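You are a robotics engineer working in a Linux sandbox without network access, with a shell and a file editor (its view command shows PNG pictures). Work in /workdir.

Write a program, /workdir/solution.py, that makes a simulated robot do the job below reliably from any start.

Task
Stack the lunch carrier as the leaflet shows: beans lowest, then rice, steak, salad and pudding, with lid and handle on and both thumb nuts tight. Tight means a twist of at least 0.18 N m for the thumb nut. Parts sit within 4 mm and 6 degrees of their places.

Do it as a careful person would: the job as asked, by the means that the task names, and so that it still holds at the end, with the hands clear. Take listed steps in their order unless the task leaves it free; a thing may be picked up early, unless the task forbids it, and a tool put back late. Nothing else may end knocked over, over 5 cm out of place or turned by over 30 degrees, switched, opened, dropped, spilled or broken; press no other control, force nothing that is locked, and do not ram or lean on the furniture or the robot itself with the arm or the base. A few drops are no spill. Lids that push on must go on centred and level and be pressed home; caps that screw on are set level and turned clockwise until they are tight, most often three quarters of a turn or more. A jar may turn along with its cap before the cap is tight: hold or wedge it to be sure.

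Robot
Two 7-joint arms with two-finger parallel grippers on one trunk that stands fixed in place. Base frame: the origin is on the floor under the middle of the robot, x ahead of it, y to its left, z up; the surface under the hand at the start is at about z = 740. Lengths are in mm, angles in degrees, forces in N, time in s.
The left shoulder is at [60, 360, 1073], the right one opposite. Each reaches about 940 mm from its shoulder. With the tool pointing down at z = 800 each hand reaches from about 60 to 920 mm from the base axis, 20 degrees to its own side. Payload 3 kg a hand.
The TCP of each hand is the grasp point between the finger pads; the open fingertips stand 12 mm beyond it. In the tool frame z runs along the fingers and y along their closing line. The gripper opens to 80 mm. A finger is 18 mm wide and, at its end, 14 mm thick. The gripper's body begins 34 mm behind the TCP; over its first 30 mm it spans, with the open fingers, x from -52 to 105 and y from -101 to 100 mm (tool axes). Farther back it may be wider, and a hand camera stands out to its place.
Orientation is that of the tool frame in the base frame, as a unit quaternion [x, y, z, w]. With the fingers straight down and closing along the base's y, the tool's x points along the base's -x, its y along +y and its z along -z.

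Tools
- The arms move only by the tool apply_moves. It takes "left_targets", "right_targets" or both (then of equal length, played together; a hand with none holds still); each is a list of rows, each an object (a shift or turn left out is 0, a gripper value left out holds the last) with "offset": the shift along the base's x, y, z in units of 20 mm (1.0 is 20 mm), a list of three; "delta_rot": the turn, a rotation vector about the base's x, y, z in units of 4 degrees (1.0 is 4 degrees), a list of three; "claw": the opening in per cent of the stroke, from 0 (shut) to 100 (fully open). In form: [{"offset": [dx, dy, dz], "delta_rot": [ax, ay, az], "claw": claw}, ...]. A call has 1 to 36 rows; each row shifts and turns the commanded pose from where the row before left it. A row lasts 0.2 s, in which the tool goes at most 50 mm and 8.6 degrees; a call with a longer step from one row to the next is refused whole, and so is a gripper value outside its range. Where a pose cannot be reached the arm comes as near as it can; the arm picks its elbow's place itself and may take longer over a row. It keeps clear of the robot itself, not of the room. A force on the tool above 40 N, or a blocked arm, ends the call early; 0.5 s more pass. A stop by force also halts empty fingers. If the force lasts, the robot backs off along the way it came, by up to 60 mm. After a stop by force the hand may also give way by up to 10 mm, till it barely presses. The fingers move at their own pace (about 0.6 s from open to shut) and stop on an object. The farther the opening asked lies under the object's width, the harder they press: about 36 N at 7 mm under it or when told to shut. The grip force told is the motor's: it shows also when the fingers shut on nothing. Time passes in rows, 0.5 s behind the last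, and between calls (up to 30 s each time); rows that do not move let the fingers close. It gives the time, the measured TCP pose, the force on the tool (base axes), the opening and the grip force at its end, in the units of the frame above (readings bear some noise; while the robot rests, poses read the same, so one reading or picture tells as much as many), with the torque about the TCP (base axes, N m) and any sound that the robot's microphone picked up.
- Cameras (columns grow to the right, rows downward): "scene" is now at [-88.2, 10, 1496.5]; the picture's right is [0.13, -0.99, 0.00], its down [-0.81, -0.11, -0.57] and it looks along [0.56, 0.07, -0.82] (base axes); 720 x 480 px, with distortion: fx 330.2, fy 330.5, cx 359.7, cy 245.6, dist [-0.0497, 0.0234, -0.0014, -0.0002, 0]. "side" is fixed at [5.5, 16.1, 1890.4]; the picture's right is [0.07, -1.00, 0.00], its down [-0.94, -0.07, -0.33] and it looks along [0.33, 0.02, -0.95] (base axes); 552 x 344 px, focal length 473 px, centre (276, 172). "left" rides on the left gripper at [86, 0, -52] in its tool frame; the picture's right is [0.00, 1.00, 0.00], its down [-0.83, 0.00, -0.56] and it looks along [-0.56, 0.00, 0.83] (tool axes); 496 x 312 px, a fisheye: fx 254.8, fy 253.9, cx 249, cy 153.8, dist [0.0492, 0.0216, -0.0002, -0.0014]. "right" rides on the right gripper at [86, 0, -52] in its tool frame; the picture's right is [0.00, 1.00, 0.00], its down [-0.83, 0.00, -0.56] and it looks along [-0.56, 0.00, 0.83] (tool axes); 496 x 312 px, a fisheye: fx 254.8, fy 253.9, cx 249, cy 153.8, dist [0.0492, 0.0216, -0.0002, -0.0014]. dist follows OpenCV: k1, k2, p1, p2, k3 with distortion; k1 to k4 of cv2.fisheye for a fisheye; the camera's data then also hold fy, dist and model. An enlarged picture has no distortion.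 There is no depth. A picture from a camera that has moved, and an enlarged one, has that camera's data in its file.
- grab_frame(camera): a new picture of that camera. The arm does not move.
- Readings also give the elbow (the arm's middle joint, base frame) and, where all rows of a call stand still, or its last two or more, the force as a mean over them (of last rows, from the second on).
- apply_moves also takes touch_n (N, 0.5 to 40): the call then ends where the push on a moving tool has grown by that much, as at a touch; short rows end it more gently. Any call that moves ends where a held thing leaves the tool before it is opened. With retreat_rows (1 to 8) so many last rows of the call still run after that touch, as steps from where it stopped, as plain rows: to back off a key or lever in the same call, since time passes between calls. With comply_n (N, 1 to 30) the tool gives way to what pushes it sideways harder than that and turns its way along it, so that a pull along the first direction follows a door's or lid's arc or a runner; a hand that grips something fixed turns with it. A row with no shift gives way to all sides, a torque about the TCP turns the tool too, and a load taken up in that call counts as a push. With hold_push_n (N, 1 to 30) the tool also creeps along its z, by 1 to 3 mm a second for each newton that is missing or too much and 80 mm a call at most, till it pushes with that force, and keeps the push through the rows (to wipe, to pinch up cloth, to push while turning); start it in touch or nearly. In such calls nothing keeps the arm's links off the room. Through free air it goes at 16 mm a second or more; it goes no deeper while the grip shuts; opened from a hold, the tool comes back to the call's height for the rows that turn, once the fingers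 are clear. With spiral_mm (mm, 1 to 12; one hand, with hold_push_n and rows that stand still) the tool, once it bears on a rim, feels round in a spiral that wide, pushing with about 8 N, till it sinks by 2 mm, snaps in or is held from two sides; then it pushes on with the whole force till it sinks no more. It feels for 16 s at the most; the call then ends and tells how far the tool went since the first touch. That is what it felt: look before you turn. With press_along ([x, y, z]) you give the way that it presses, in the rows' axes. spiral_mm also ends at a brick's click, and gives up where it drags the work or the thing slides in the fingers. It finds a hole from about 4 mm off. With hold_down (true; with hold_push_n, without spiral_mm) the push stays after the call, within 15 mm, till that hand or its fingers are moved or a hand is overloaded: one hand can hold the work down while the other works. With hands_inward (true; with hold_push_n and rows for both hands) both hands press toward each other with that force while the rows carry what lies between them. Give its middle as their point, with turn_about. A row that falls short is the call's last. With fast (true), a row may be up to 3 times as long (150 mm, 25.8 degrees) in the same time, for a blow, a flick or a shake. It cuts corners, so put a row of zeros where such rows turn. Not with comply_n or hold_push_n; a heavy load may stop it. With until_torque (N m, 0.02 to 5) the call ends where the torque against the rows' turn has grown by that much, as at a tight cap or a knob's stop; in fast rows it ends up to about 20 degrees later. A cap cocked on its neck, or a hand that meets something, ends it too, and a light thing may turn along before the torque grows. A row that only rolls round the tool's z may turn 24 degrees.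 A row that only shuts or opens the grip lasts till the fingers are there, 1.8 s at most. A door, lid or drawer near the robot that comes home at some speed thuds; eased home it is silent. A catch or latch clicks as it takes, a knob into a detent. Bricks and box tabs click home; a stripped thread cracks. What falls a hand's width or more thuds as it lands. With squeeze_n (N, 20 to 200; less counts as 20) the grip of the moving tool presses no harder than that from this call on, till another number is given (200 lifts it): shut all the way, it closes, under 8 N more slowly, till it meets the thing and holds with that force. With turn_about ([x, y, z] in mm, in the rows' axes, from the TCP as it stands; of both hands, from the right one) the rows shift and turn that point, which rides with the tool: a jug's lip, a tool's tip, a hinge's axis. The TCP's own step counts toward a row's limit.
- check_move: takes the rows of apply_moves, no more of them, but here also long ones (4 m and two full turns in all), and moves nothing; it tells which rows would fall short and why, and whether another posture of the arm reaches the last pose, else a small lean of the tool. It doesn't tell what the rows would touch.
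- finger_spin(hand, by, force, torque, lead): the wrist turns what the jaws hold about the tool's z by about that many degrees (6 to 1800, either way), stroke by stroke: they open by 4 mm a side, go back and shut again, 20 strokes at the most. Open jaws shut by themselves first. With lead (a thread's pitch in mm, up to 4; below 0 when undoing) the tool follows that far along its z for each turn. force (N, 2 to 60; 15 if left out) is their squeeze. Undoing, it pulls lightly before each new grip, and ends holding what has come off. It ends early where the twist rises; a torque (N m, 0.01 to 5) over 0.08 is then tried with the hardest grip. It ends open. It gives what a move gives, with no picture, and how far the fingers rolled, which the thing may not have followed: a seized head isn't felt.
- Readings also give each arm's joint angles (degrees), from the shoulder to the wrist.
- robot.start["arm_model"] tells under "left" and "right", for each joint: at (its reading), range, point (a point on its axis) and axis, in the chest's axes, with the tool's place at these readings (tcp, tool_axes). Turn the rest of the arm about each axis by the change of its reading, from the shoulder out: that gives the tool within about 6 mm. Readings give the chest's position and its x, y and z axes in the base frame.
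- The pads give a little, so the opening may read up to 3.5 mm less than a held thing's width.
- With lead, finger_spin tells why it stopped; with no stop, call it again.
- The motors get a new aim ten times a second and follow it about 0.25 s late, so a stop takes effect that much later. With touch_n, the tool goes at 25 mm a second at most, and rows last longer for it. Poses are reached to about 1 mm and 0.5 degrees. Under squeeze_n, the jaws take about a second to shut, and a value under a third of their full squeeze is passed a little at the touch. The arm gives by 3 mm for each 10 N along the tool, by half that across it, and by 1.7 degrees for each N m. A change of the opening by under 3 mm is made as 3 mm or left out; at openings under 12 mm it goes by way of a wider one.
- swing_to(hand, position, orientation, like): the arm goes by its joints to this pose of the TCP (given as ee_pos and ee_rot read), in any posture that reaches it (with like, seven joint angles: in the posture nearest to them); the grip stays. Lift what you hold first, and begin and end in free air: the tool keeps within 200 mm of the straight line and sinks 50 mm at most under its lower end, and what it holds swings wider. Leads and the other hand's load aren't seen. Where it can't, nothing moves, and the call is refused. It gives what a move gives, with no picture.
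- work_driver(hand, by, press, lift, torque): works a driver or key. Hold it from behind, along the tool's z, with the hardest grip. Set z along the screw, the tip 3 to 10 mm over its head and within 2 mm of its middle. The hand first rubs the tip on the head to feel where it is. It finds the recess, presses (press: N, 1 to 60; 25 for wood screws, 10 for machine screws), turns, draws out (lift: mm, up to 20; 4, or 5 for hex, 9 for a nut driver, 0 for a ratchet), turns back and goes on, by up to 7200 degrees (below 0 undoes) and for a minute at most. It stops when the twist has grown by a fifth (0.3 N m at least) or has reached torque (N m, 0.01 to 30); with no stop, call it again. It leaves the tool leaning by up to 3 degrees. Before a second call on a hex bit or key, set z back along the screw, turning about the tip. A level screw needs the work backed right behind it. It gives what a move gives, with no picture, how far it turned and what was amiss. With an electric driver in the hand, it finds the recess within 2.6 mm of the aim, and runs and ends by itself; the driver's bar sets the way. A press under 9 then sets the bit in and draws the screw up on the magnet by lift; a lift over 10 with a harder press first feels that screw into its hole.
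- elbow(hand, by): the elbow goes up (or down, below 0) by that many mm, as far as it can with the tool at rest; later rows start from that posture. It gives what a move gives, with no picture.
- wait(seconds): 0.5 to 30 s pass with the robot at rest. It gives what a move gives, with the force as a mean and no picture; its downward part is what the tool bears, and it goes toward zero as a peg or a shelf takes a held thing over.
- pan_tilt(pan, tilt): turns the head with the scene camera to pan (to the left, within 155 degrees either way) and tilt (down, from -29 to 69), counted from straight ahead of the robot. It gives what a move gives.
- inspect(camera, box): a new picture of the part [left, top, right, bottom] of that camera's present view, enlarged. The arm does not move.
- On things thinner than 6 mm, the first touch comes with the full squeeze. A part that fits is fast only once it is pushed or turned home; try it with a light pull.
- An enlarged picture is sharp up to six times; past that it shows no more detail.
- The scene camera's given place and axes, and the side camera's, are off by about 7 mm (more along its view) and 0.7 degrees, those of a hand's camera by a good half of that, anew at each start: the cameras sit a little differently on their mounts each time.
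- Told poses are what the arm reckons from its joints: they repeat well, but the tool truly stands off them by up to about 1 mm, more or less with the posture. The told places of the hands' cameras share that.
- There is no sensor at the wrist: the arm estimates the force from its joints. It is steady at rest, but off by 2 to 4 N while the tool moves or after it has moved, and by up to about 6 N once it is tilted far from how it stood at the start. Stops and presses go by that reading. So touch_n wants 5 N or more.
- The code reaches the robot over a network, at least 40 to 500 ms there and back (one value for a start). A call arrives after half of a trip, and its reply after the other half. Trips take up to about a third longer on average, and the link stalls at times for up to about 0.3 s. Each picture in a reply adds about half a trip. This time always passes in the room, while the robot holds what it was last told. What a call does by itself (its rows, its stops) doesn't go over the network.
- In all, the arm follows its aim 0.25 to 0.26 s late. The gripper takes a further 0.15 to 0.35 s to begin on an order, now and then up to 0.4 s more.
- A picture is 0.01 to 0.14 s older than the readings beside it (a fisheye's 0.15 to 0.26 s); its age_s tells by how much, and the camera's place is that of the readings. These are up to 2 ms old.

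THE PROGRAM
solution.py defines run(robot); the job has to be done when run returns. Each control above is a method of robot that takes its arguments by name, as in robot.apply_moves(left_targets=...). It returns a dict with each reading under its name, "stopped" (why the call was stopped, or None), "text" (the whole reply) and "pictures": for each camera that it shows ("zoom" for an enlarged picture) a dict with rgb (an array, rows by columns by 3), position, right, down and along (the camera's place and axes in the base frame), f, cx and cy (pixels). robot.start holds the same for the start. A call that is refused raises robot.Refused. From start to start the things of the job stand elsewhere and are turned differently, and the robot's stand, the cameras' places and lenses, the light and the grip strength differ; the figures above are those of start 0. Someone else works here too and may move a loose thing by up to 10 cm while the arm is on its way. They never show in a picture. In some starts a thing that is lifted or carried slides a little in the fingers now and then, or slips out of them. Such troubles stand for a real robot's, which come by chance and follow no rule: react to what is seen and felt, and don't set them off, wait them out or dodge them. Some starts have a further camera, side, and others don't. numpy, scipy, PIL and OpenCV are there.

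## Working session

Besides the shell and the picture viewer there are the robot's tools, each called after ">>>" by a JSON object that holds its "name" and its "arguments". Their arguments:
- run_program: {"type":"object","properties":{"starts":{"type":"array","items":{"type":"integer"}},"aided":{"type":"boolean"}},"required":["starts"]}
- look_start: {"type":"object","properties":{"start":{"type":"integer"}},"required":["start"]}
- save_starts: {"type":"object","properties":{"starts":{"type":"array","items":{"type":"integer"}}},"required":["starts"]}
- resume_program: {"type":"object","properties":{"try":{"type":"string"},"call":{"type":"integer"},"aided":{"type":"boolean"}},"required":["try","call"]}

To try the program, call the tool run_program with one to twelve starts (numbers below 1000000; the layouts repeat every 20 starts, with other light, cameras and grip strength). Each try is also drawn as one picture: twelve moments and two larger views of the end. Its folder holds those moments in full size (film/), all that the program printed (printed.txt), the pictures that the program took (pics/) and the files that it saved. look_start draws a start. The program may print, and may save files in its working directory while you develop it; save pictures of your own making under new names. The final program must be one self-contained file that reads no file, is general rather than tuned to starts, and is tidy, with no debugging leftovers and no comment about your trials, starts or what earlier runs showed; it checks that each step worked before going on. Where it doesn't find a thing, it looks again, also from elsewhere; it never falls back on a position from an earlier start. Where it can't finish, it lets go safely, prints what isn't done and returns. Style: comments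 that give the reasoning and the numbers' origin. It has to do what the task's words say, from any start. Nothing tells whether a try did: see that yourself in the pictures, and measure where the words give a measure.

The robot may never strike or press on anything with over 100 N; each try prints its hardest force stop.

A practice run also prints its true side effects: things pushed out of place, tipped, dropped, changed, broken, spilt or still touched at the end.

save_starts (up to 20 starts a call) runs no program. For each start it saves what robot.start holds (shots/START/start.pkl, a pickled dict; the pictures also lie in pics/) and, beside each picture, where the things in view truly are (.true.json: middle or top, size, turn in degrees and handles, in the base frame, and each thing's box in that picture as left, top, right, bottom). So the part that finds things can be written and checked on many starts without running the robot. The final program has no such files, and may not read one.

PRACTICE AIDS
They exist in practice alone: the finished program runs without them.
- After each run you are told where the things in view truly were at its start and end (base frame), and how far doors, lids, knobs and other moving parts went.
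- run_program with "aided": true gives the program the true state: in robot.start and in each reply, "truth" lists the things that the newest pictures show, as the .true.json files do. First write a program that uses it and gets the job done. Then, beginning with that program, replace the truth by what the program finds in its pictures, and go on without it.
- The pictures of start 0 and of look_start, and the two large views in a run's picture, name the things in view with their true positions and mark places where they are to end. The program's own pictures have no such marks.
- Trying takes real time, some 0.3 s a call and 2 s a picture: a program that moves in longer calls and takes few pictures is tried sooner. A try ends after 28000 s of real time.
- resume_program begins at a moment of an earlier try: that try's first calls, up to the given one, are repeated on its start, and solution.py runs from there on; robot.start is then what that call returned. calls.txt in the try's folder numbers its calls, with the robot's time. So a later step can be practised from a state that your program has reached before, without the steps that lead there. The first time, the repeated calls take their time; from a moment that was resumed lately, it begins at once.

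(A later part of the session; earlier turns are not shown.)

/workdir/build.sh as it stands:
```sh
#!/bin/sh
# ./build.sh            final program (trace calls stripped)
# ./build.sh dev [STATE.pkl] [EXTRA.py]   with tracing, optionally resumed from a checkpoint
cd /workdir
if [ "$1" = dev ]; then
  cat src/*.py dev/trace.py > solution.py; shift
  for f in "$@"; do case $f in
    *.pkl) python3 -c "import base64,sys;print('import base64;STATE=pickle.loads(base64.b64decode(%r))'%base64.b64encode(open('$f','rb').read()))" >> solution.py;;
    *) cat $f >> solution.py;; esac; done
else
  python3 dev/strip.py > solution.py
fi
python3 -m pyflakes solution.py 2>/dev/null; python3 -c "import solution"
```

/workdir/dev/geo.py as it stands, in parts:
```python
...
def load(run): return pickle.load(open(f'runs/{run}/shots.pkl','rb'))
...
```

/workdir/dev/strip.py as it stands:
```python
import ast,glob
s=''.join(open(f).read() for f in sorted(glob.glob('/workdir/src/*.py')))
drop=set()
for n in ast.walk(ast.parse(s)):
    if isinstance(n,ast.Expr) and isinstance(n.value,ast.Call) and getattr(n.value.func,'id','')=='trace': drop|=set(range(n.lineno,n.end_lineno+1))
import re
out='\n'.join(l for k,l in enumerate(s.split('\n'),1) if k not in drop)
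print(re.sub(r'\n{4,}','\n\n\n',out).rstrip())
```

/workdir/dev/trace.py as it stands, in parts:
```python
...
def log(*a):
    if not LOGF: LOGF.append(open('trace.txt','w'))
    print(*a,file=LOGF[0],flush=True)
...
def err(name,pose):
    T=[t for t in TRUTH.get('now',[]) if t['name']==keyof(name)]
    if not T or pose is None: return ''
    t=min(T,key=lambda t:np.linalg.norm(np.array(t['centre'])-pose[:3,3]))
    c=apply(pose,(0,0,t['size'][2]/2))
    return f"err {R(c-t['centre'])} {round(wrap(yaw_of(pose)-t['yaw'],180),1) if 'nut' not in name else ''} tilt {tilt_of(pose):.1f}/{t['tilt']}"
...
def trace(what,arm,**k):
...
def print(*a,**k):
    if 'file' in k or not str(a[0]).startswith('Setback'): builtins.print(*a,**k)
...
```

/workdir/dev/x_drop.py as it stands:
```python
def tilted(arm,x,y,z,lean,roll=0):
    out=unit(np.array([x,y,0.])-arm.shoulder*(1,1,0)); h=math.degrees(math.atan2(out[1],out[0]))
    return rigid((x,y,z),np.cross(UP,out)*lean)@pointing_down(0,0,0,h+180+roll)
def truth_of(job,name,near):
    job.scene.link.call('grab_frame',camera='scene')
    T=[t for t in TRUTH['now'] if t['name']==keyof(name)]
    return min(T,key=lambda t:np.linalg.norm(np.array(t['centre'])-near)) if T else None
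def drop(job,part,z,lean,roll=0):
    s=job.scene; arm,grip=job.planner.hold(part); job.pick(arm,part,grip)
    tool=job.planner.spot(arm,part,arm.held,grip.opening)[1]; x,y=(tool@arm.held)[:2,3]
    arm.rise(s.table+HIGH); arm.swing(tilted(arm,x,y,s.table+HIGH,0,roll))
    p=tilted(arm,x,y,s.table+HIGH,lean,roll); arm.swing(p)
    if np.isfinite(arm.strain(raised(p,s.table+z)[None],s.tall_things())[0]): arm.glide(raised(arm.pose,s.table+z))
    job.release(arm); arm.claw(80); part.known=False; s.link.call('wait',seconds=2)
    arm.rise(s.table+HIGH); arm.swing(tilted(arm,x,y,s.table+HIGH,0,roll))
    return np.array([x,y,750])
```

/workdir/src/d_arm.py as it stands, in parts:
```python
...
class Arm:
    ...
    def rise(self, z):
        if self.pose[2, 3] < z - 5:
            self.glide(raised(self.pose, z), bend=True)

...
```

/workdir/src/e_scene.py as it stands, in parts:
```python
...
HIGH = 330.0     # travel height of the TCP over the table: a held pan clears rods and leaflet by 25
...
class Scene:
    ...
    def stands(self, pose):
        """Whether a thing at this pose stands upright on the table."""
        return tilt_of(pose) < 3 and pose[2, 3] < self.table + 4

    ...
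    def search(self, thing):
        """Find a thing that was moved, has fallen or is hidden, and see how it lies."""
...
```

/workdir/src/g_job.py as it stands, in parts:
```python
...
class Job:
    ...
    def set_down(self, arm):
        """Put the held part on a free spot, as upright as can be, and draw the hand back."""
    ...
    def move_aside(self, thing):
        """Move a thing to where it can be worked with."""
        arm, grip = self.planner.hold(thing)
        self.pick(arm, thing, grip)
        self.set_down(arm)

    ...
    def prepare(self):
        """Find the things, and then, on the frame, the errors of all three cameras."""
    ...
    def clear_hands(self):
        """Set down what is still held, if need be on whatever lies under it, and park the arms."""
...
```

```bash
cd /workdir && cat > dev/x_up.py <<'EOF'
def recover(job,part,steps=10):
    s=job.scene
    for k in range(steps):
        try:
            holding=[a for a in s.arms if a.held is not None]
            if holding: holding[0].rise(s.table+HIGH); job.set_down(holding[0])
            elif not part.known: s.search(part)
            elif s.stands(part.pose): log('RECOVERED',part.name,k,err(part.name,part.pose)); return True
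            else: job.move_aside(part)
        except Setback as e:
            trace("setback " + str(e), None, job=job, slip=isinstance(e, Slip))
            if isinstance(e,Lost): break
    log('FAILED',part.name); return False
def _run(robot):
    job=Job(robot); s=job.scene; job.prepare(); by={t.name:t for t in s.loose}
    for name,z,lean in (('first thumb nut',135,115),('second thumb nut',125,95),('handle',125,85),('first thumb nut',140,125),('lid',150,125),('pudding pan',135,85)):
        part=by[name]
        if not part.known and not recover(job,part): continue
        try:
            at=drop(job,part,z,lean); t=truth_of(job,name,at); log('DROP',name,t and (t['centre'],t['tilt'],t['yaw']))
        except Setback as e:
            trace("setback (drop) " + str(e), None, job=job, slip=isinstance(e, Slip))
        recover(job,part)
    job.clear_hands()
EOF
./build.sh dev dev/x_drop.py dev/x_up.py
```

```text
(no output)
```

>>> {"name": "run_program", "arguments": {"starts": [0,3,9,16], "aided": true}}

```text
start 0: the program did not end by itself; ended at 17419 s after 3790 calls; force stops 20, the hardest at 60 N; side effects: marmita nut0 on the floor; marmita nut1 on the floor; picture: runs/026_start0/film.png
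truly, at the start (base frame, mm): carrier frame middle [333.0, -20.0, 862.0], turned 167.0 degrees; bean pan middle [538.0, 467.0, 761.0], turned -79.0 degrees; rice pan middle [569.0, -10.0, 761.0], turned -19.0 degrees; steak pan middle [335.0, 202.0, 761.0], turned -61.0 degrees; salad pan middle [376.0, 444.0, 761.0], turned -52.0 degrees; pudding pan middle [549.0, 235.0, 761.0], turned -45.0 degrees; carrier lid middle [627.0, -229.0, 752.0], turned 118.0 degrees; carrying handle middle [378.0, -421.0, 762.0], turned -16.0 degrees; thumb nut middle [432.0, -205.0, 747.0], turned 55.0 degrees; thumb nut middle [344.0, -229.0, 747.0], turned -172.0 degrees; carrier leaflet middle [780.0, 422.0, 873.0], turned -88.0 degrees
truly, at the end (base frame, mm): carrier frame middle [333.0, -20.0, 862.0], turned 167.0 degrees; bean pan middle [538.0, 467.0, 761.0], turned -79.0 degrees; rice pan middle [569.0, -10.0, 761.0], turned -19.0 degrees; steak pan middle [335.0, 202.0, 761.0], turned -61.0 degrees; salad pan middle [376.0, 444.0, 761.0], turned -52.0 degrees; pudding pan middle [549.0, 235.0, 761.0], turned -45.0 degrees; carrier lid middle [627.0, -229.0, 752.0], turned 118.0 degrees; carrying handle middle [378.0, -421.0, 762.0], turned -16.0 degrees; thumb nut middle [591.0, 151.0, 7.0], turned -24.0 degrees; thumb nut middle [-453.0, -57.0, 13.0], turned 163.0 degrees

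start 3: the program ran to its end; ended at 6842 s after 1645 calls; force stops 3, the hardest at 57 N; side effects: marmita pudding was dropped, not set down; marmita nut1 was dropped, not set down; marmita nut0 was dropped, not set down; picture: runs/026_start3/film.png
truly, at the start (base frame, mm): carrier frame middle [637.0, 13.0, 862.0], turned 113.0 degrees; bean pan middle [518.0, 463.0, 761.0], turned -96.0 degrees; rice pan middle [555.0, -188.0, 761.0], turned 158.0 degrees; steak pan middle [302.0, -63.0, 761.0], turned 90.0 degrees; salad pan middle [318.0, 333.0, 761.0], turned -75.0 degrees; pudding pan middle [512.0, 229.0, 761.0], turned -56.0 degrees; carrier lid middle [630.0, -420.0, 752.0], turned -126.0 degrees; carrying handle middle [459.0, 23.0, 762.0], turned -66.0 degrees; thumb nut middle [410.0, -284.0, 747.0], turned -100.0 degrees; thumb nut middle [339.0, -336.0, 747.0], turned -96.0 degrees; carrier leaflet middle [755.0, 451.0, 873.0], turned -94.0 degrees
truly, at the end (base frame, mm): carrier frame middle [637.0, 13.0, 862.0], turned 113.0 degrees; bean pan middle [518.0, 463.0, 761.0], turned -96.0 degrees; rice pan middle [555.0, -188.0, 761.0], turned 158.0 degrees; steak pan middle [300.0, -64.0, 761.0], turned 89.0 degrees; salad pan middle [321.0, 341.0, 761.0], turned -67.0 degrees; pudding pan middle [295.0, 225.0, 761.0], turned -5.0 degrees; carrier lid middle [622.0, -359.0, 752.0], turned -132.0 degrees; carrying handle middle [459.0, 23.0, 762.0], turned -66.0 degrees; thumb nut middle [338.0, -61.0, 771.0], turned -129.0 degrees; thumb nut middle [272.0, -46.0, 771.0], turned -169.0 degrees

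start 9: the program ran to its end; ended at 3857 s after 1005 calls; force stops 0; side effects: marmita handle on the floor; marmita nut1 on the floor; marmita handle was dropped, not set down; marmita nut1 was dropped, not set down; marmita pudding was dropped, not set down; picture: runs/026_start9/film.png
truly, at the start (base frame, mm): carrier frame middle [688.0, 52.0, 862.0], turned 177.0 degrees; bean pan middle [649.0, 512.0, 761.0], turned -42.0 degrees; rice pan middle [786.0, -130.0, 761.0], turned 112.0 degrees; steak pan middle [567.0, 283.0, 761.0], turned -96.0 degrees; salad pan middle [459.0, 502.0, 761.0], turned 72.0 degrees; pudding pan middle [724.0, 259.0, 761.0], turned -75.0 degrees; carrier lid middle [778.0, -388.0, 752.0], turned 128.0 degrees; carrying handle middle [477.0, -237.0, 762.0], turned 169.0 degrees; thumb nut middle [508.0, -24.0, 747.0], turned -165.0 degrees; thumb nut middle [603.0, -182.0, 747.0], turned -41.0 degrees; carrier leaflet middle [923.0, 409.0, 873.0], turned -90.0 degrees
truly, at the end (base frame, mm): carrier frame middle [688.0, 52.0, 862.0], turned 177.0 degrees; bean pan middle [649.0, 512.0, 761.0], turned -42.0 degrees; rice pan middle [786.0, -130.0, 761.0], turned 112.0 degrees; steak pan middle [596.0, 291.0, 761.0], turned -115.0 degrees; salad pan middle [459.0, 502.0, 761.0], turned 72.0 degrees; pudding pan middle [475.0, 125.0, 761.0], turned 105.0 degrees; carrier lid middle [776.0, -390.0, 752.0], turned 128.0 degrees; carrying handle middle [18.0, -376.0, 10.0], turned -155.0 degrees; thumb nut middle [476.0, -53.0, 747.0], turned 5.0 degrees; thumb nut middle [-1243.0, -2218.0, 7.0], turned 37.0 degrees

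start 16: the program ran to its end; ended at 922 s after 374 calls; force stops 0; side effects: none; picture: runs/026_start16/film.png
truly, at the start (base frame, mm): carrier frame middle [490.0, 163.0, 862.0], turned -178.0 degrees; bean pan middle [530.0, 520.0, 761.0], turned -58.0 degrees; rice pan middle [655.0, 48.0, 761.0], turned 82.0 degrees; steak pan middle [370.0, 342.0, 761.0], turned -71.0 degrees; salad pan middle [372.0, 551.0, 761.0], turned -37.0 degrees; pudding pan middle [530.0, 340.0, 761.0], turned -60.0 degrees; carrier lid middle [638.0, -270.0, 752.0], turned -180.0 degrees; carrying handle middle [470.0, -57.0, 762.0], turned 4.0 degrees; thumb nut middle [330.0, -203.0, 747.0], turned 126.0 degrees; thumb nut middle [360.0, 96.0, 747.0], turned -26.0 degrees; carrier leaflet middle [771.0, 469.0, 873.0], turned -84.0 degrees
truly, at the end (base frame, mm): carrier frame middle [490.0, 163.0, 862.0], turned -178.0 degrees; bean pan middle [530.0, 521.0, 761.0], turned -58.0 degrees; rice pan middle [655.0, 48.0, 761.0], turned 82.0 degrees; steak pan middle [370.0, 342.0, 761.0], turned -71.0 degrees; salad pan middle [372.0, 551.0, 761.0], turned -37.0 degrees; pudding pan middle [526.0, 326.0, 761.0], turned -136.0 degrees; carrier lid middle [603.0, -250.0, 752.0], turned -22.0 degrees; carrying handle middle [454.0, -95.0, 762.0], turned 124.0 degrees; thumb nut middle [428.0, -262.0, 747.0], turned -81.0 degrees; thumb nut middle [341.0, 172.0, 747.0], turned 10.0 degrees
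```

```bash
cd /workdir; for k in 16 9; do echo == $k; grep -E "setback|hold |spot |examined|Error|File|DROP|RECOV|FAILED|  ! " runs/026_start$k/trace.txt | cut -c1-190 | head -${N:-75}; done
```

```text
== 16
40 t95.5 hold r first thumb nut lean 0 width 25.5 cost 0.06
48 t119.3 setback (drop) the first thumb nut is not where it was  
69 t158.9 examined l first thumb nut views 3 share 0.95 e 1099 err [0.0, 0.4, -1.3]  tilt 0.0/0 place [335.0, 181.0, 756.9]
RECOVERED first thumb nut 1 err [0.0, 0.4, -1.1]  tilt 0.0/0
69 t158.9 hold l second thumb nut lean 0 width 25.5 cost 0.05
   ! 83 t195.3 swing_to stopped (left hand): the held thing left the tool; the commanded pose  ['heard: thud, thud']
   ! 84 t198.2 wait  ['heard: thud']
83 t195.3 setback (drop) the second thumb nut slipped out of the fingers  at [339.0, -202.0, 1055.0] stack [490.0, 164.0] LANDED [([428.0, -262.0, 747.0], 0, -81.0), ([331.0, 180.0, 747.0], 
107 t239.4 examined l second thumb nut views 3 share 0.93 e 1042 err [-0.5, 0.4, -1.5]  tilt 0.0/0 place [436.0, -263.5, 756.9]
RECOVERED second thumb nut 1 err [-0.5, 0.4, -1.1]  tilt 0.0/0
107 t239.4 hold l handle lean 0 width 62 cost 0.01
   ! 125 t282.6 apply_moves  ['heard: thud']
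DROP handle ([449.0, -67.0, 750.0], 95, 46.0)
155 t341.8 examined r handle views 3 share 0.43 e -929 err [293.3, -551.0, 8.0] -46.1 tilt 116.4/95 place [731.0, -630.0, 756.9]
165 t379.9 examined r handle views 3 share 0.38 e -816 err [-101.3, -575.3, 11.2] -45.3 tilt 4.7/95 place [385.0, -638.0, 756.9]
176 t420.1 examined r handle views 3 share 0.36 e -954 err [321.4, -515.2, 55.1] -46.4 tilt 15.0/95 place [811.0, -628.0, 756.9]
186 t461.1 examined r handle views 3 share 0.32 e -1094 err [-0.7, 37.4, 14.8] 4.2 tilt 25.5/95 place [408.95, 15.39, 756.9]
195 t511.5 examined r handle views 3 share 0.76 e 884 err [-0.7, 0.1, -1.7] -0.0 tilt 94.3/95 place [453.0, -66.0, 756.9]
195 t511.5 hold r handle lean 14 width 62 cost 1.16
205 t547.1 spot r at [453.76, -97.49, 741.21] lean 67.0 tilt 12.0
238 t614.4 examined l handle views 3 share 0.96 e 1364 err [0.4, -0.0, -1.0] 0.1 tilt 0.0/0 place [460.0, -95.0, 756.9]
RECOVERED handle 3 err [0.4, -0.0, -1.1] 0.1 tilt 0.0/0
238 t614.4 hold r first thumb nut lean 0 width 25.5 cost 0.46
   ! 252 t654.5 apply_moves stopped in row 10 (right hand): the held thing left the tool; the comm ['heard: thud']
   ! 253 t657.4 wait  ['heard: thud']
252 t654.5 setback (drop) the first thumb nut slipped out of the fingers  at [331.0, 180.0, 1055.0] stack [490.0, 164.0] LANDED [([428.0, -262.0, 747.0], 0, -81.0), ([341.0, 172.0, 747.0], 0
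274 t695.4 examined l first thumb nut views 3 share 0.94 e 1064 err [0.4, 0.1, -1.4]  tilt 0.0/0 place [345.0, 172.5, 756.9]
RECOVERED first thumb nut 1 err [0.4, 0.1, -1.1]  tilt 0.0/0
274 t695.4 hold r lid lean 0 width 30.8 cost 0.28
   ! 294 t745.2 swing_to stopped (right hand): the arm was blocked; the commanded pose is now t ['the right forearm leant on something, up to 26 N']
294 t745.2 setback (drop) the right arm was stopped: stopped (right hand): the arm was blocked; the commanded pose is now the measured one  
294 t745.2 spot r at [600.0, -250.0, 738.9] lean 0.21 tilt 0.0
RECOVERED lid 1 err [-3.1, 0.3, -1.1] -0.2 tilt 0.0/0
303 t762.3 hold l pudding pan lean 0 width 4.3 cost 0.06
   ! 325 t806.0 apply_moves  ['heard: thud']
DROP pudding pan ([581.0, 420.0, 781.0], 27, -21.0)
352 t851.8 examined l pudding pan views 3 share 0.91 e 1678 err [0.0, 0.1, -1.2] -0.1 tilt 26.6/27 place [584.0, 432.4, 756.9]
352 t851.8 hold l pudding pan lean 3 width 4.3 cost 0.67
362 t893.5 spot l at [525.0, 325.0, 738.9] lean 29.13 tilt 0.0
RECOVERED pudding pan 2 err [-1.1, -0.8, -1.1] 1.2 tilt 0.0/0
== 9
44 t99.2 hold l first thumb nut lean 0 width 25.5 cost 0.03
   ! 54 t128.2 apply_moves stopped in row 6 (left hand): the held thing left the tool; the comman []
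54 t128.2 setback (drop) the first thumb nut slipped out of the fingers  at [508.0, -23.0, 800.0] stack [688.0, 53.0] LANDED [([508.0, -25.0, 747.0], 0, -160.0), ([603.0, -182.0, 747.0], 0, 
78 t172.3 examined l first thumb nut views 3 share 0.95 e 1109 err [0.2, 0.6, -1.1]  tilt 0.0/0 place [516.5, -27.5, 755.76]
RECOVERED first thumb nut 1 err [0.2, 0.6, -2.2]  tilt 0.0/0
78 t172.3 hold r second thumb nut lean 0 width 25.5 cost 0.09
   ! 99 t228.8 apply_moves  ['heard: thud']
   ! 100 t230.3 apply_moves  ['heard: thud, thud, thud, thud']
DROP second thumb nut ([508.0, -25.0, 747.0], 0, -160.0)
129 t280.0 examined l second thumb nut views 3 share 0.27 e -1041 err [-18.5, -195.3, 33.1]  tilt 0.0/0 place [516.37, -203.71, 755.76]
238 t812.0 examined r second thumb nut views 3 share 0.43 e -544 err [54.4, 240.5, 25.4]  tilt 20.9/0 place [582.0, 236.5, 755.76]
266 t936.8 examined r second thumb nut views 3 share 0.59 e -60 err [100.3, 316.5, 41.7]  tilt 58.7/0 place [616.0, 267.0, 755.76]
308 t1136.0 examined l second thumb nut views 3 place [848.0, 441.5, 755.76]
308 t1136.0 setback the second thumb nut can't be found  
FAILED second thumb nut
308 t1136.0 hold l handle lean 0 width 62 cost 0.04
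   ! 327 t1200.1 apply_moves  ['heard: thud']
   ! 328 t1201.2 apply_moves  ['heard: thud, thud']
DROP handle ([18.0, -376.0, 10.0], 95, -155.0)
359 t1267.9 examined r handle views 3 share 0.52 e -420 err [782.2, -270.4, 787.1] -25.1 tilt 113.0/95 place [768.0, -673.0, 755.76]
369 t1313.7 examined r handle views 3 share 0.44 e -924 err [406.3, -303.8, 736.0] -25.1 tilt 111.3/95 place [395.0, -678.0, 755.76]
380 t1359.0 examined r handle views 3 share 0.50 e -590 err [709.1, -282.4, 758.9] -25.1 tilt 112.5/95 place [746.0, -673.0, 755.76]
390 t1405.6 examined r handle views 3 share 0.46 e -726 err [331.7, 305.1, 748.5] 64.7 tilt 79.9/95 place [355.24, -32.12, 755.76]
418 t1531.1 examined r handle views 3 share 0.54 e -301 err [334.6, 464.6, 742.1] 64.9 tilt 72.3/95 place [360.0, 90.0, 755.76]
427 t1579.4 examined r handle views 3 share 0.56 e -238 err [334.3, 422.2, 741.8] 64.9 tilt 72.7/95 place [359.0, 67.0, 755.76]
446 t1667.7 examined r handle views 3 share 0.56 e -245 err [315.6, 32.8, 769.5] 65.3 tilt 101.3/95 place [355.0, -338.0, 755.76]
455 t1715.5 examined r handle views 3 share 0.45 e -548 err [345.5, 61.3, 770.5] 64.3 tilt 3.7/95 place [355.0, -293.0, 755.76]
464 t1761.5 examined r handle views 3 share 0.31 e -1132 err [213.3, -34.1, 789.4] 59.0 tilt 28.5/95 place [276.0, -396.0, 755.76]
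473 t1806.5 examined r handle views 3 share 0.45 e -733 err [354.5, 168.3, 750.0] 64.9 tilt 52.9/95 place [345.0, -248.0, 755.76]
495 t1876.2 examined r handle views 3 share 0.44 e -920 err [329.9, 627.3, 737.1] 64.8 tilt 94.9/95 place [355.0, 276.0, 755.76]
504 t1914.5 examined r handle views 3 share 0.46 e -577 err [176.7, 573.0, 769.6] 64.8 tilt 22.5/95 place [243.0, 173.0, 755.76]
513 t1962.0 examined r handle views 3 share 0.35 e -956 err [285.3, 498.1, 804.8] 56.4 tilt 14.4/95 place [270.0, 85.0, 755.76]
523 t2007.0 examined r handle views 3 share 0.49 e -598 err [331.8, 653.1, 750.2] 64.9 tilt 79.6/95 place [365.0, 232.0, 755.76]
551 t2128.5 examined r handle views 3 share 0.38 e -864 err [342.2, 624.6, 739.8] 64.8 tilt 21.0/95 place [381.0, 288.0, 755.76]
560 t2165.2 examined r handle views 3 share 0.49 e -444 err [602.1, 673.7, 769.2] -75.9 tilt 8.9/95 place [585.0, 269.0, 755.76]
569 t2210.6 examined r handle views 3 share 0.50 e -392 err [589.7, 666.5, 779.0] -86.0 tilt 0.0/95 place [598.0, 307.0, 755.76]
578 t2250.7 examined r handle views 3 share 0.46 e -514 err [598.8, 671.1, 769.4] -79.2 tilt 8.4/95 place [611.0, 263.0, 755.76]
587 t2299.4 examined r handle views 3 share 0.43 e -647 err [511.0, 671.9, 771.3] 24.2 tilt 10.5/95 place [521.0, 256.0, 755.76]
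616 t2441.1 examined r handle views 3 share 0.39 e -792 err [274.7, -176.0, 799.9] 61.9 tilt 25.8/95 place [261.0, -590.0, 755.76]
625 t2486.1 examined r handle views 3 share 0.47 e -518 err [343.6, 32.2, 745.8] 64.8 tilt 25.9/95 place [353.0, -383.0, 755.76]
634 t2533.6 examined r handle views 3 share 0.36 e -843 err [326.0, -167.7, 781.3] 70.0 tilt 13.0/95 place [302.0, -593.0, 755.76]
643 t2582.8 examined r handle views 3 share 0.51 e -506 err [325.7, -98.4, 735.6] 64.8 tilt 75.5/95 place [344.0, -453.0, 755.76]
652 t2629.4 examined r handle views 3 share 0.52 e -394 err [325.8, -103.7, 734.7] 64.8 tilt 75.8/95 place [344.0, -514.0, 755.76]
683 t2757.7 examined r handle views 3 share 0.58 e -116 err [594.1, -210.6, 741.4] -25.1 tilt 78.3/95 place [566.0, -612.0, 755.76]
692 t2804.9 examined r handle views 3 share 0.44 e -650 err [510.8, -228.0, 747.0] -25.2 tilt 21.1/95 place [505.0, -612.0, 755.76]
701 t2852.8 examined r handle views 3 share 0.43 e -654 err [421.7, -266.8, 800.8] -20.1 tilt 9.9/95 place [468.0, -610.0, 755.76]
710 t2902.5 examined r handle views 3 share 0.50 e -549 err [479.8, -209.0, 742.1] -25.3 tilt 81.0/95 place [449.0, -582.0, 755.76]
719 t2947.4 examined r handle views 3 share 0.42 e -686 err [336.2, -178.9, 769.7] 64.6 tilt 8.7/95 place [343.0, -592.0, 755.76]
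739 t3014.8 examined r handle views 3 share 0.46 e -515 err [590.6, 667.2, 778.7] -85.2 tilt 0.0/95 place [612.0, 292.0, 755.76]
748 t3060.3 examined r handle views 3 share 0.46 e -550 err [649.2, 642.3, 775.1] 31.2 tilt 3.1/95 place [691.0, 222.0, 755.76]
757 t3096.3 examined r handle views 3 share 0.43 e -662 err [637.1, 653.1, 779.0] 18.3 tilt 0.1/95 place [692.0, 279.0, 755.76]
766 t3136.0 examined r handle views 3 share 0.47 e -510 err [792.2, 637.4, 739.0] 65.3 tilt 32.7/95 place [763.0, 266.0, 755.76]
788 t3232.0 examined l handle views 3 share 0.44 e -910 err [328.3, 951.0, 733.9] 65.0 tilt 94.8/95 place [350.0, 602.0, 755.76]
797 t3277.8 examined l handle views 3 share 0.43 e -642 err [345.0, 829.2, 769.5] 65.0 tilt 5.8/95 place [355.0, 421.0, 755.76]
806 t3319.3 examined l handle views 3 share 0.52 e -486 err [365.1, 886.2, 732.2] 65.0 tilt 88.6/95 place [354.0, 542.0, 755.76]
825 t3395.3 examined l handle views 3 share 0.39 e -826 err [364.7, 868.0, 744.4] 65.0 tilt 19.5/95 place [388.0, 490.0, 755.76]
846 t3474.7 examined r handle views 3 share 0.62 e 131 err [736.8, -247.8, 736.5] -23.6 tilt 101.1/95 place [731.0, -608.0, 755.76]
846 t3474.7 hold  handle cost inf
846 t3474.7 setback neither hand can move the handle  
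846 t3474.7 hold  handle cost inf
846 t3474.7 setback neither hand can move the handle  
846 t3474.7 hold  handle cost inf
846 t3474.7 setback neither hand can move the handle  
846 t3474.7 hold  handle cost inf
846 t3474.7 setback neither hand can move the handle  
846 t3474.7 hold  handle cost inf
846 t3474.7 setback neither hand can move the handle  
846 t3474.7 hold  handle cost inf
846 t3474.7 setback neither hand can move the handle  
846 t3474.7 hold  handle cost inf
846 t3474.7 setback neither hand can move the handle  
846 t3474.7 hold  handle cost inf
846 t3474.7 setback neither hand can move the handle  
846 t3474.7 hold  handle cost inf
846 t3474.7 setback neither hand can move the handle  
```

```bash
cd /workdir && for k in 3 0; do echo == $k; grep -E "setback|hold |spot |examined.*share 0\.(6[2-9]|[7-9])|Error|File|DROP|RECOV|FAILED|  ! " runs/026_start$k/trace.txt | cut -c1-170 | uniq -f3 | head -52; done; ls -la --time-style=full-iso runs/026_start*/{trace.txt,film.png,rec001.pkl} | cut -c30-
```

```text
== 3
44 t97.7 hold l first thumb nut lean 0 width 25.5 cost 0.05
   ! 65 t145.0 apply_moves  ['heard: thud']
   ! 66 t149.1 apply_moves stopped in row 1 (left hand): the force on the tool passed its limit a []
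66 t149.1 setback (drop) the left arm was stopped: stopped in row 1 (left hand): the force on the tool passed its limit at 57 N (the readings are from after the stop); th
328 t1256.3 setback the first thumb nut can't be found  
FAILED first thumb nut
328 t1256.3 hold l second thumb nut lean 0 width 25.5 cost 0.5
   ! 347 t1327.5 apply_moves  ['heard: thud']
DROP second thumb nut ([338.0, -61.0, 771.0], 180, -129.0)
   ! 555 t2245.6 swing_to stopped (right hand): the force on the tool passed its limit at 44 N ( []
555 t2245.6 setback the right arm was stopped: stopped (right hand): the force on the tool passed its limit at 44 N (the readings are from after the stop); the commanded 
   ! 754 t3145.8 swing_to stopped (right hand): the force on the tool passed its limit at 47 N ( []
754 t3145.8 setback the right arm was stopped: stopped (right hand): the force on the tool passed its limit at 47 N (the readings are from after the stop); the commanded 
1050 t4433.3 setback the second thumb nut can't be found  
FAILED second thumb nut
1050 t4433.3 hold l handle lean 0 width 62 cost 0.03
   ! 1060 t4480.5 apply_moves stopped in row 5 (left hand): the held thing left the tool; the comman []
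1060 t4480.5 setback (drop) the handle slipped out of the fingers  at [458.0, 23.0, 800.0] stack [637.0, 12.0] LANDED [([459.0, 23.0, 762.0], 0, -66.0)] 
1083 t4542.1 examined l handle views 3 share 0.96 e 1347 err [-0.7, -2.3, -0.8] -0.2 tilt 0.1/0 place [459.0, 18.0, 757.85]
RECOVERED handle 1 err [-0.7, -2.3, -0.2] -0.2 tilt 0.0/0
1356 t5756.7 setback the first thumb nut can't be found  
FAILED first thumb nut
1356 t5756.7 hold r lid lean 0 width 30.8 cost 0.24
1366 t5804.4 setback (drop) the lid is not where it was  
1389 t5841.7 examined l lid views 3 share 0.99 e 1574 err [-1.0, -2.8, 0.4] -0.5 tilt 0.2/0 place [630.4, -364.0, 757.85]
RECOVERED lid 1 err [-1.1, -2.9, -0.2] -0.5 tilt 0.0/0
1389 t5841.7 hold r pudding pan lean 0 width 4.3 cost 0.02
   ! 1413 t5906.0 apply_moves  ['heard: thud']
DROP pudding pan ([295.0, 225.0, 761.0], 180, -5.0)
1641 t6808.9 setback the pudding pan can't be found  
FAILED pudding pan
== 0
38 t94.5 hold l first thumb nut lean 0 width 25.5 cost 0.13
   ! 60 t143.1 apply_moves  ['heard: thud']
   ! 61 t144.6 apply_moves  ['heard: thud, thud']
DROP first thumb nut ([432.0, -205.0, 747.0], 0, 55.0)
   ! 248 t982.4 swing_to stopped (right hand): the force on the tool passed its limit at 52 N ( []
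248 t982.4 setback the right arm was stopped: stopped (right hand): the force on the tool passed its limit at 52 N (the readings are from after the stop); the commanded p
   ! 435 t1866.6 swing_to stopped (right hand): the force on the tool passed its limit at 47 N ( []
435 t1866.6 setback the right arm was stopped: stopped (right hand): the force on the tool passed its limit at 47 N (the readings are from after the stop); the commanded 
   ! 622 t2786.4 swing_to stopped (right hand): the force on the tool passed its limit at 49 N ( []
622 t2786.4 setback the right arm was stopped: stopped (right hand): the force on the tool passed its limit at 49 N (the readings are from after the stop); the commanded 
   ! 809 t3678.3 swing_to stopped (right hand): the force on the tool passed its limit at 51 N ( []
809 t3678.3 setback the right arm was stopped: stopped (right hand): the force on the tool passed its limit at 51 N (the readings are from after the stop); the commanded 
   ! 996 t4548.7 swing_to stopped (right hand): the force on the tool passed its limit at 44 N ( []
996 t4548.7 setback the right arm was stopped: stopped (right hand): the force on the tool passed its limit at 44 N (the readings are from after the stop); the commanded 
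   ! 1183 t5440.1 swing_to stopped (right hand): the force on the tool passed its limit at 48 N ( []
1183 t5440.1 setback the right arm was stopped: stopped (right hand): the force on the tool passed its limit at 48 N (the readings are from after the stop); the commanded
   ! 1370 t6314.7 swing_to stopped (right hand): the force on the tool passed its limit at 44 N ( []
1370 t6314.7 setback the right arm was stopped: stopped (right hand): the force on the tool passed its limit at 44 N (the readings are from after the stop); the commanded
   ! 1548 t7158.5 swing_to stopped (right hand): the force on the tool passed its limit at 44 N ( []
1548 t7158.5 setback the right arm was stopped: stopped (right hand): the force on the tool passed its limit at 44 N (the readings are from after the stop); the commanded
   ! 1735 t8044.4 swing_to stopped (right hand): the force on the tool passed its limit at 46 N ( []
1735 t8044.4 setback the right arm was stopped: stopped (right hand): the force on the tool passed its limit at 46 N (the readings are from after the stop); the commanded
   ! 1913 t8860.7 swing_to stopped (right hand): the force on the tool passed its limit at 52 N ( []
1913 t8860.7 setback the right arm was stopped: stopped (right hand): the force on the tool passed its limit at 52 N (the readings are from after the stop); the commanded
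FAILED first thumb nut
1913 t8860.7 hold l second thumb nut lean 0 width 25.5 cost 0.04
   ! 1936 t8913.2 apply_moves  ['heard: thud']
   ! 1937 t8914.8 apply_moves  ['heard: thud, thud, thud']
DROP second thumb nut ([591.0, 151.0, 7.0], 0, -24.0)
   ! 2123 t9737.5 swing_to stopped (right hand): the force on the tool passed its limit at 55 N ( []
2123 t9737.5 setback the right arm was stopped: stopped (right hand): the force on the tool passed its limit at 55 N (the readings are from after the stop); the commanded
   ! 2312 t10590.9 swing_to stopped (right hand): the force on the tool passed its limit at 56 N ( []
2312 t10590.9 setback the right arm was stopped: stopped (right hand): the force on the tool passed its limit at 56 N (the readings are from after the stop); the commande
   ! 2492 t11427.7 swing_to stopped (right hand): the force on the tool passed its limit at 57 N ( []
2492 t11427.7 setback the right arm was stopped: stopped (right hand): the force on the tool passed its limit at 57 N (the readings are from after the stop); the commande
   ! 2681 t12324.1 swing_to stopped (right hand): the force on the tool passed its limit at 57 N ( []
2681 t12324.1 setback the right arm was stopped: stopped (right hand): the force on the tool passed its limit at 57 N (the readings are from after the stop); the commande
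   ! 2861 t13151.9 swing_to stopped (right hand): the force on the tool passed its limit at 60 N ( []
2861 t13151.9 setback the right arm was stopped: stopped (right hand): the force on the tool passed its limit at 60 N (the readings are from after the stop); the commande
   ! 3041 t13975.0 swing_to stopped (right hand): the force on the tool passed its limit at 47 N ( []
3041 t13975.0 setback the right arm was stopped: stopped (right hand): the force on the tool passed its limit at 47 N (the readings are from after the stop); the commande
   ! 3230 t14858.2 swing_to stopped (right hand): the force on the tool passed its limit at 57 N ( []
3230 t14858.2 setback the right arm was stopped: stopped (right hand): the force on the tool passed its limit at 57 N (the readings are from after the stop); the commande
   ! 3419 t15708.7 swing_to stopped (right hand): the force on the tool passed its limit at 53 N ( []
3419 t15708.7 setback the right arm was stopped: stopped (right hand): the force on the tool passed its limit at 53 N (the readings are from after the stop); the commande
   ! 3599 t16523.1 swing_to stopped (right hand): the force on the tool passed its limit at 57 N ( []
3599 t16523.1 setback the right arm was stopped: stopped (right hand): the force on the tool passed its limit at 57 N (the readings are from after the stop); the commande
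   ! 3788 t17411.0 swing_to stopped (right hand): the force on the tool passed its limit at 55 N ( []
3788 t17411.0 setback the right arm was stopped: stopped (right hand): the force on the tool passed its limit at 55 N (the readings are from after the stop); the commande
FAILED second thumb nut
3788 t17411.0 hold r handle lean 10 width 15 cost 1.15
891 1970-01-01 00:00:00.000000000 +0000 runs/026_start0/film.png
604 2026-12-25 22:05:12.455106873 +0000 runs/026_start0/rec001.pkl
868 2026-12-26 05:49:44.895106873 +0000 runs/026_start0/trace.txt
061 1970-01-01 00:00:00.000000000 +0000 runs/026_start16/film.png
796 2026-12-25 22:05:15.038380417 +0000 runs/026_start16/rec001.pkl
202 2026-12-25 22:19:58.499106873 +0000 runs/026_start16/trace.txt
355 1970-01-01 00:00:00.000000000 +0000 runs/026_start3/film.png
997 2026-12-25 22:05:11.709290069 +0000 runs/026_start3/rec001.pkl
923 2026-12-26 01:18:32.943106873 +0000 runs/026_start3/trace.txt
113 1970-01-01 00:00:00.000000000 +0000 runs/026_start9/film.png
148 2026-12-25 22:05:11.309696160 +0000 runs/026_start9/rec001.pkl
165 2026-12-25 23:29:54.231106873 +0000 runs/026_start9/trace.txt
```

```bash
cd /workdir && for k in 16 9 3 0; do echo $k calls $(wc -l < runs/026_start$k/calls.txt) inspect $(grep -c inspect runs/026_start$k/calls.txt) examined $(grep -c examined runs/026_start$k/trace.txt); done; du -sh runs; df -h /workdir | tail -1; tail -5 runs/026_start0/calls.txt | cut -c1-200; tail -3 runs/026_start0/trace.txt | cut -c1-200; nproc; uptime
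```

```text
16 calls 374 inspect 101 examined 10
9 calls 1004 inspect 292 examined 46
3 calls 1645 inspect 487 examined 60
0 calls 3790 inspect 1194 examined 172
3.7G	runs
/dev/vda        252G  5.2G   76G   7% /
3786 17372.7 s inspect
3787 17407.1 s swing_to
3788 17411.0 s swing_to
3789 17416.3 s swing_to
3790 17418.9 s swing_to
3788 t17411.0 setback the right arm was stopped: stopped (right hand): the force on the tool passed its limit at 55 N (the readings are from after the stop); the commanded pose is now the measured one
FAILED second thumb nut
3788 t17411.0 hold r handle lean 10 width 15 cost 1.15
2
 06:09:46 up 14:15,  0 users,  load average: 0.29, 0.10, 0.13
```

```bash
cd /workdir && sed -n '236,250p' runs/026_start0/calls.txt; ls runs/026_start0/pics | sed -n '1,6p'; python3 - <<'EOF'
import json,glob
fs=sorted(glob.glob('/workdir/runs/026_start0/pics/*.json'))
fs=[f for f in fs if 'true' not in f]
print(len(fs),fs[:3])
EOF
awk '$1>=190 && $1<=250' runs/026_start0/trace.txt | cut -c1-200
```

```text
236 897.4 s apply_moves
237 897.8 s inspect
238 931.3 s swing_to
239 934.6 s swing_to
240 935.8 s apply_moves
241 936.3 s inspect
242 939.9 s swing_to
243 941.0 s apply_moves
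244 941.4 s inspect
245 944.3 s swing_to
246 945.4 s apply_moves
247 945.9 s inspect
248 982.4 s swing_to
249 984.8 s swing_to
250 987.2 s swing_to
000_left.json
000_left.png
000_right.json
000_right.png
000_scene.json
000_scene.png
1200 ['/workdir/runs/026_start0/pics/000_left.json', '/workdir/runs/026_start0/pics/000_right.json', '/workdir/runs/026_start0/pics/000_scene.json']
207 t752.4 examined l first thumb nut views 3 share 0.31 e -1022 err [-40.5, 441.1, 38.6]  tilt 60.0/0 place [378.0, 224.5, 753.68]
216 t801.8 examined l first thumb nut views 3 share 0.31 e -901 err [-33.8, 390.7, 28.6]  tilt 19.8/0 place [384.5, 183.5, 753.68]
248 t982.4 setback the right arm was stopped: stopped (right hand): the force on the tool passed its limit at 52 N (the readings are from after the stop); the commanded pose is now the measured one  
```

View /workdir/runs/026_start0/film.png

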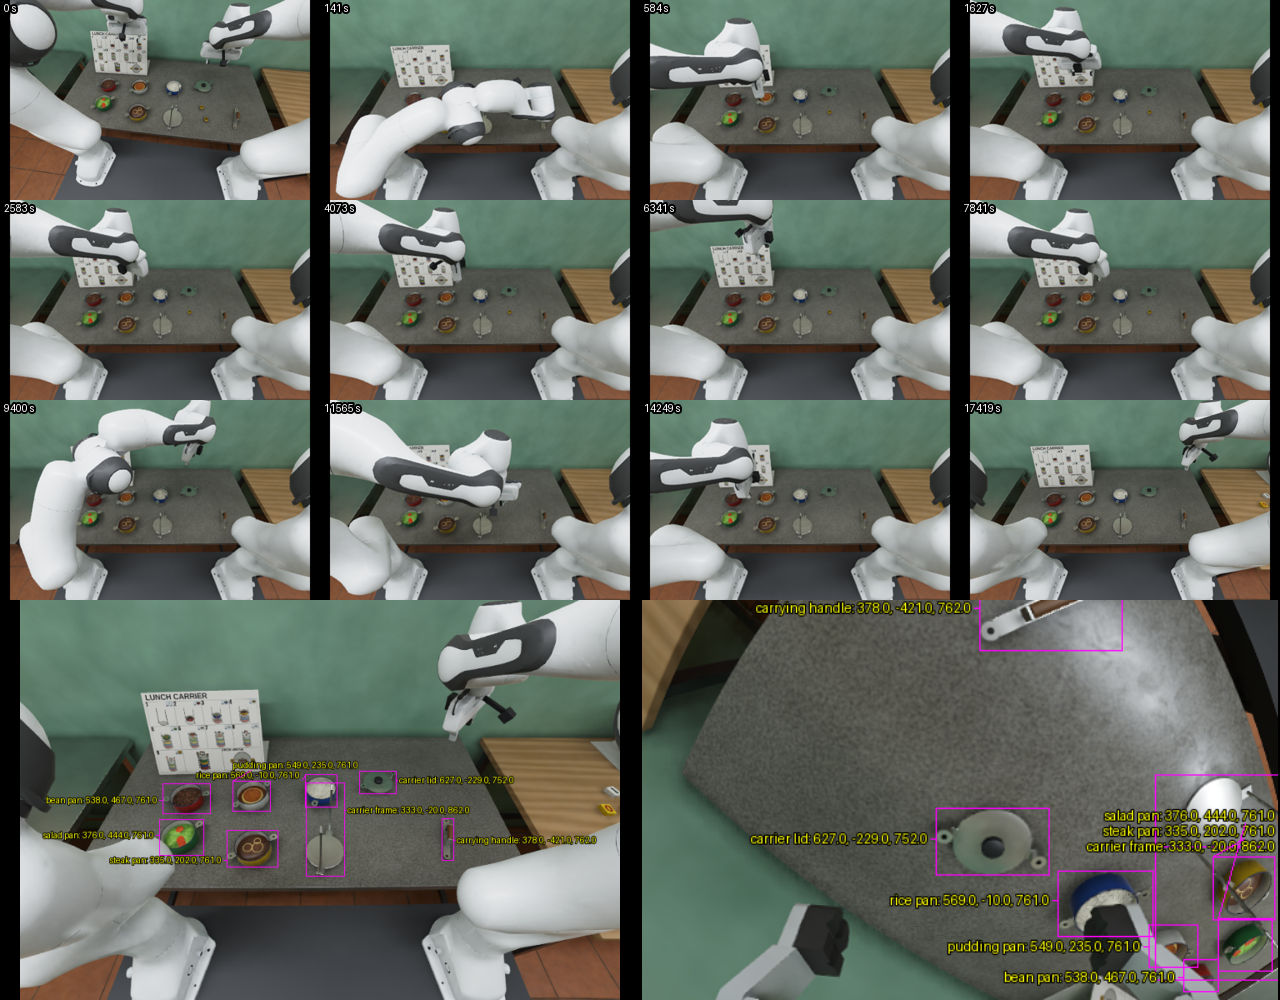

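```bash
cd /workdir && cat dev/d7.py dev/rv.py | head -70; python3 - <<'EOF'
import json,glob,numpy as np
for k,c in ((0,247),(0,434),(3,554),(3,753)):
    fs=sorted(f for f in glob.glob(f'/workdir/runs/026_start{k}/pics/*.json') if 'true' not in f)
    calls=[l.split() for l in open(f'/workdir/runs/026_start{k}/calls.txt')]
    n=sum(1 for l in calls if l[0].isdigit() and int(l[0])<=c and l[-1]=='inspect')
    z=[f for f in fs if 'zoom' in f]
    print(k,c,[np.round(json.load(open(f))['position']).tolist() for f in z[n-4:n]])
EOF
```

```text
from rv import *
import time
cv2.setNumThreads(1)
P={p.name:p for p in parts()}
def top_of(d):
    k=d['top']; t=TopView.__new__(TopView); t.__dict__.update(k); rgb=cv2.imdecode(k['rgb'],1).astype(np.float32); t.rgb=rgb; t.tone=cv2.GaussianBlur(np.log(rgb+20),(0,0),.8); t.fields={}
    c=np.median(rgb[t.FAR-800:t.FAR-240:5,t.SIDE-620:t.SIDE+620:5].reshape(-1,3),axis=0)
    r,g,b=cv2.split(np.log((cv2.blur(rgb,(3,3))+5)/(c+5))); t.tints=np.dstack([r-g,g-b,(r+g+b)/3]); t.shown=np.ones(rgb.shape[:2],bool); return t
for f in sorted(glob.glob('/workdir/runs/024_*/drop*.pkl')):
    d=pickle.load(open(f,'rb')); t=d['t']
    if t['centre'][2]<700 or (len(sys.argv)>1 and not any(a in d['name'] for a in sys.argv[1:])): continue
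    sh=P[d['name']].shape; top=top_of(d); out=[]
    others=np.array([x['centre'] for x in d['truth'] if x['name']==t['name'] and x['centre']!=t['centre']]+[[0,0,0]])
    for rest in sh.rests[:2]:
        t0=time.time(); C=top.find(sh,sh.lying(rest))
        out.append(f'{time.time()-t0:.0f}s '+' '.join(f'{s:.2f}/{np.linalg.norm((sh.middle(p)-t["centre"])[:2]):.0f}' for s,p in [c for c in C if np.linalg.norm(others-sh.middle(c[1]),axis=1).min()>20][:4]))
    print(f[18:-4],d['name'],t['tilt'],' | '.join(out),flush=True)
import sys,pickle,glob,os; sys.path.insert(0,'/workdir')
for f in sorted(glob.glob('/workdir/src/*.py')): exec(open(f).read())
src=open('/workdir/dev/geo.py').read(); exec(src[src.index('def draw'):src.index('def bead')])
def unpack(d):
    p=dict(rgb=d['rgb'] if d['rgb'].ndim==3 else cv2.imdecode(d['rgb'],1),position=d['told'][:3,3],right=d['told'][:3,0],down=d['told'][:3,1],along=d['told'][:3,2],f=d['f'],cx=d['centre'][0]+.5,cy=d['centre'][1]+.5)
    v=View(p,np.eye(4),d['tool'],d['opening']); v.pose=d['pose']; return v
def recs(run):
    for f in sorted(glob.glob(f'/workdir/runs/{run}/rec*.pkl')):
        r=pickle.load(open(f,'rb')); r['file']=f; yield r
def shape_of(r):
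    n,k=r['shape'] if isinstance(r,dict) else r
    if n=='Stack': return Stack([(shape_of(a),b) for a,b in k])
    return globals()[n](**k)
def show(rs,path='/workdir/pics/m.png',cols=4,size=380,crop=True):
    ims=[]
    for r in rs:
        for d in r['views']:
            v=unpack(d); ims.append(draw(v,[Probes(shape_of(r),v,r['pose']).search(.6)],crop=crop)); cv2.putText(ims[-1],str(r['call']),(5,40),0,1.2,(0,0,255),2)
    sheet(ims,path,cols,size)
if __name__=='__main__':
    C=[int(a) for a in sys.argv[2:]]; show([r for r in recs(sys.argv[1]) if r['call'] in C and 'shape' in r],crop=not os.environ.get('FULL'))
0 247 [[180.0, -23.0, 1118.0], [380.0, -101.0, 1118.0], [679.0, -80.0, 1117.0], [540.0, 160.0, 1118.0]]
0 434 [[482.0, 78.0, 1118.0], [349.0, 306.0, 1118.0], [217.0, 77.0, 1118.0], [353.0, 71.0, 1118.0]]
3 554 [[780.0, -320.0, 1121.0], [884.0, 554.0, 1122.0], [640.0, 560.0, 1122.0], [779.0, 319.0, 1122.0]]
3 753 [[565.0, -95.0, 1122.0], [534.0, -217.0, 1122.0], [884.0, 166.0, 1122.0], [380.0, -379.0, 1122.0]]
```

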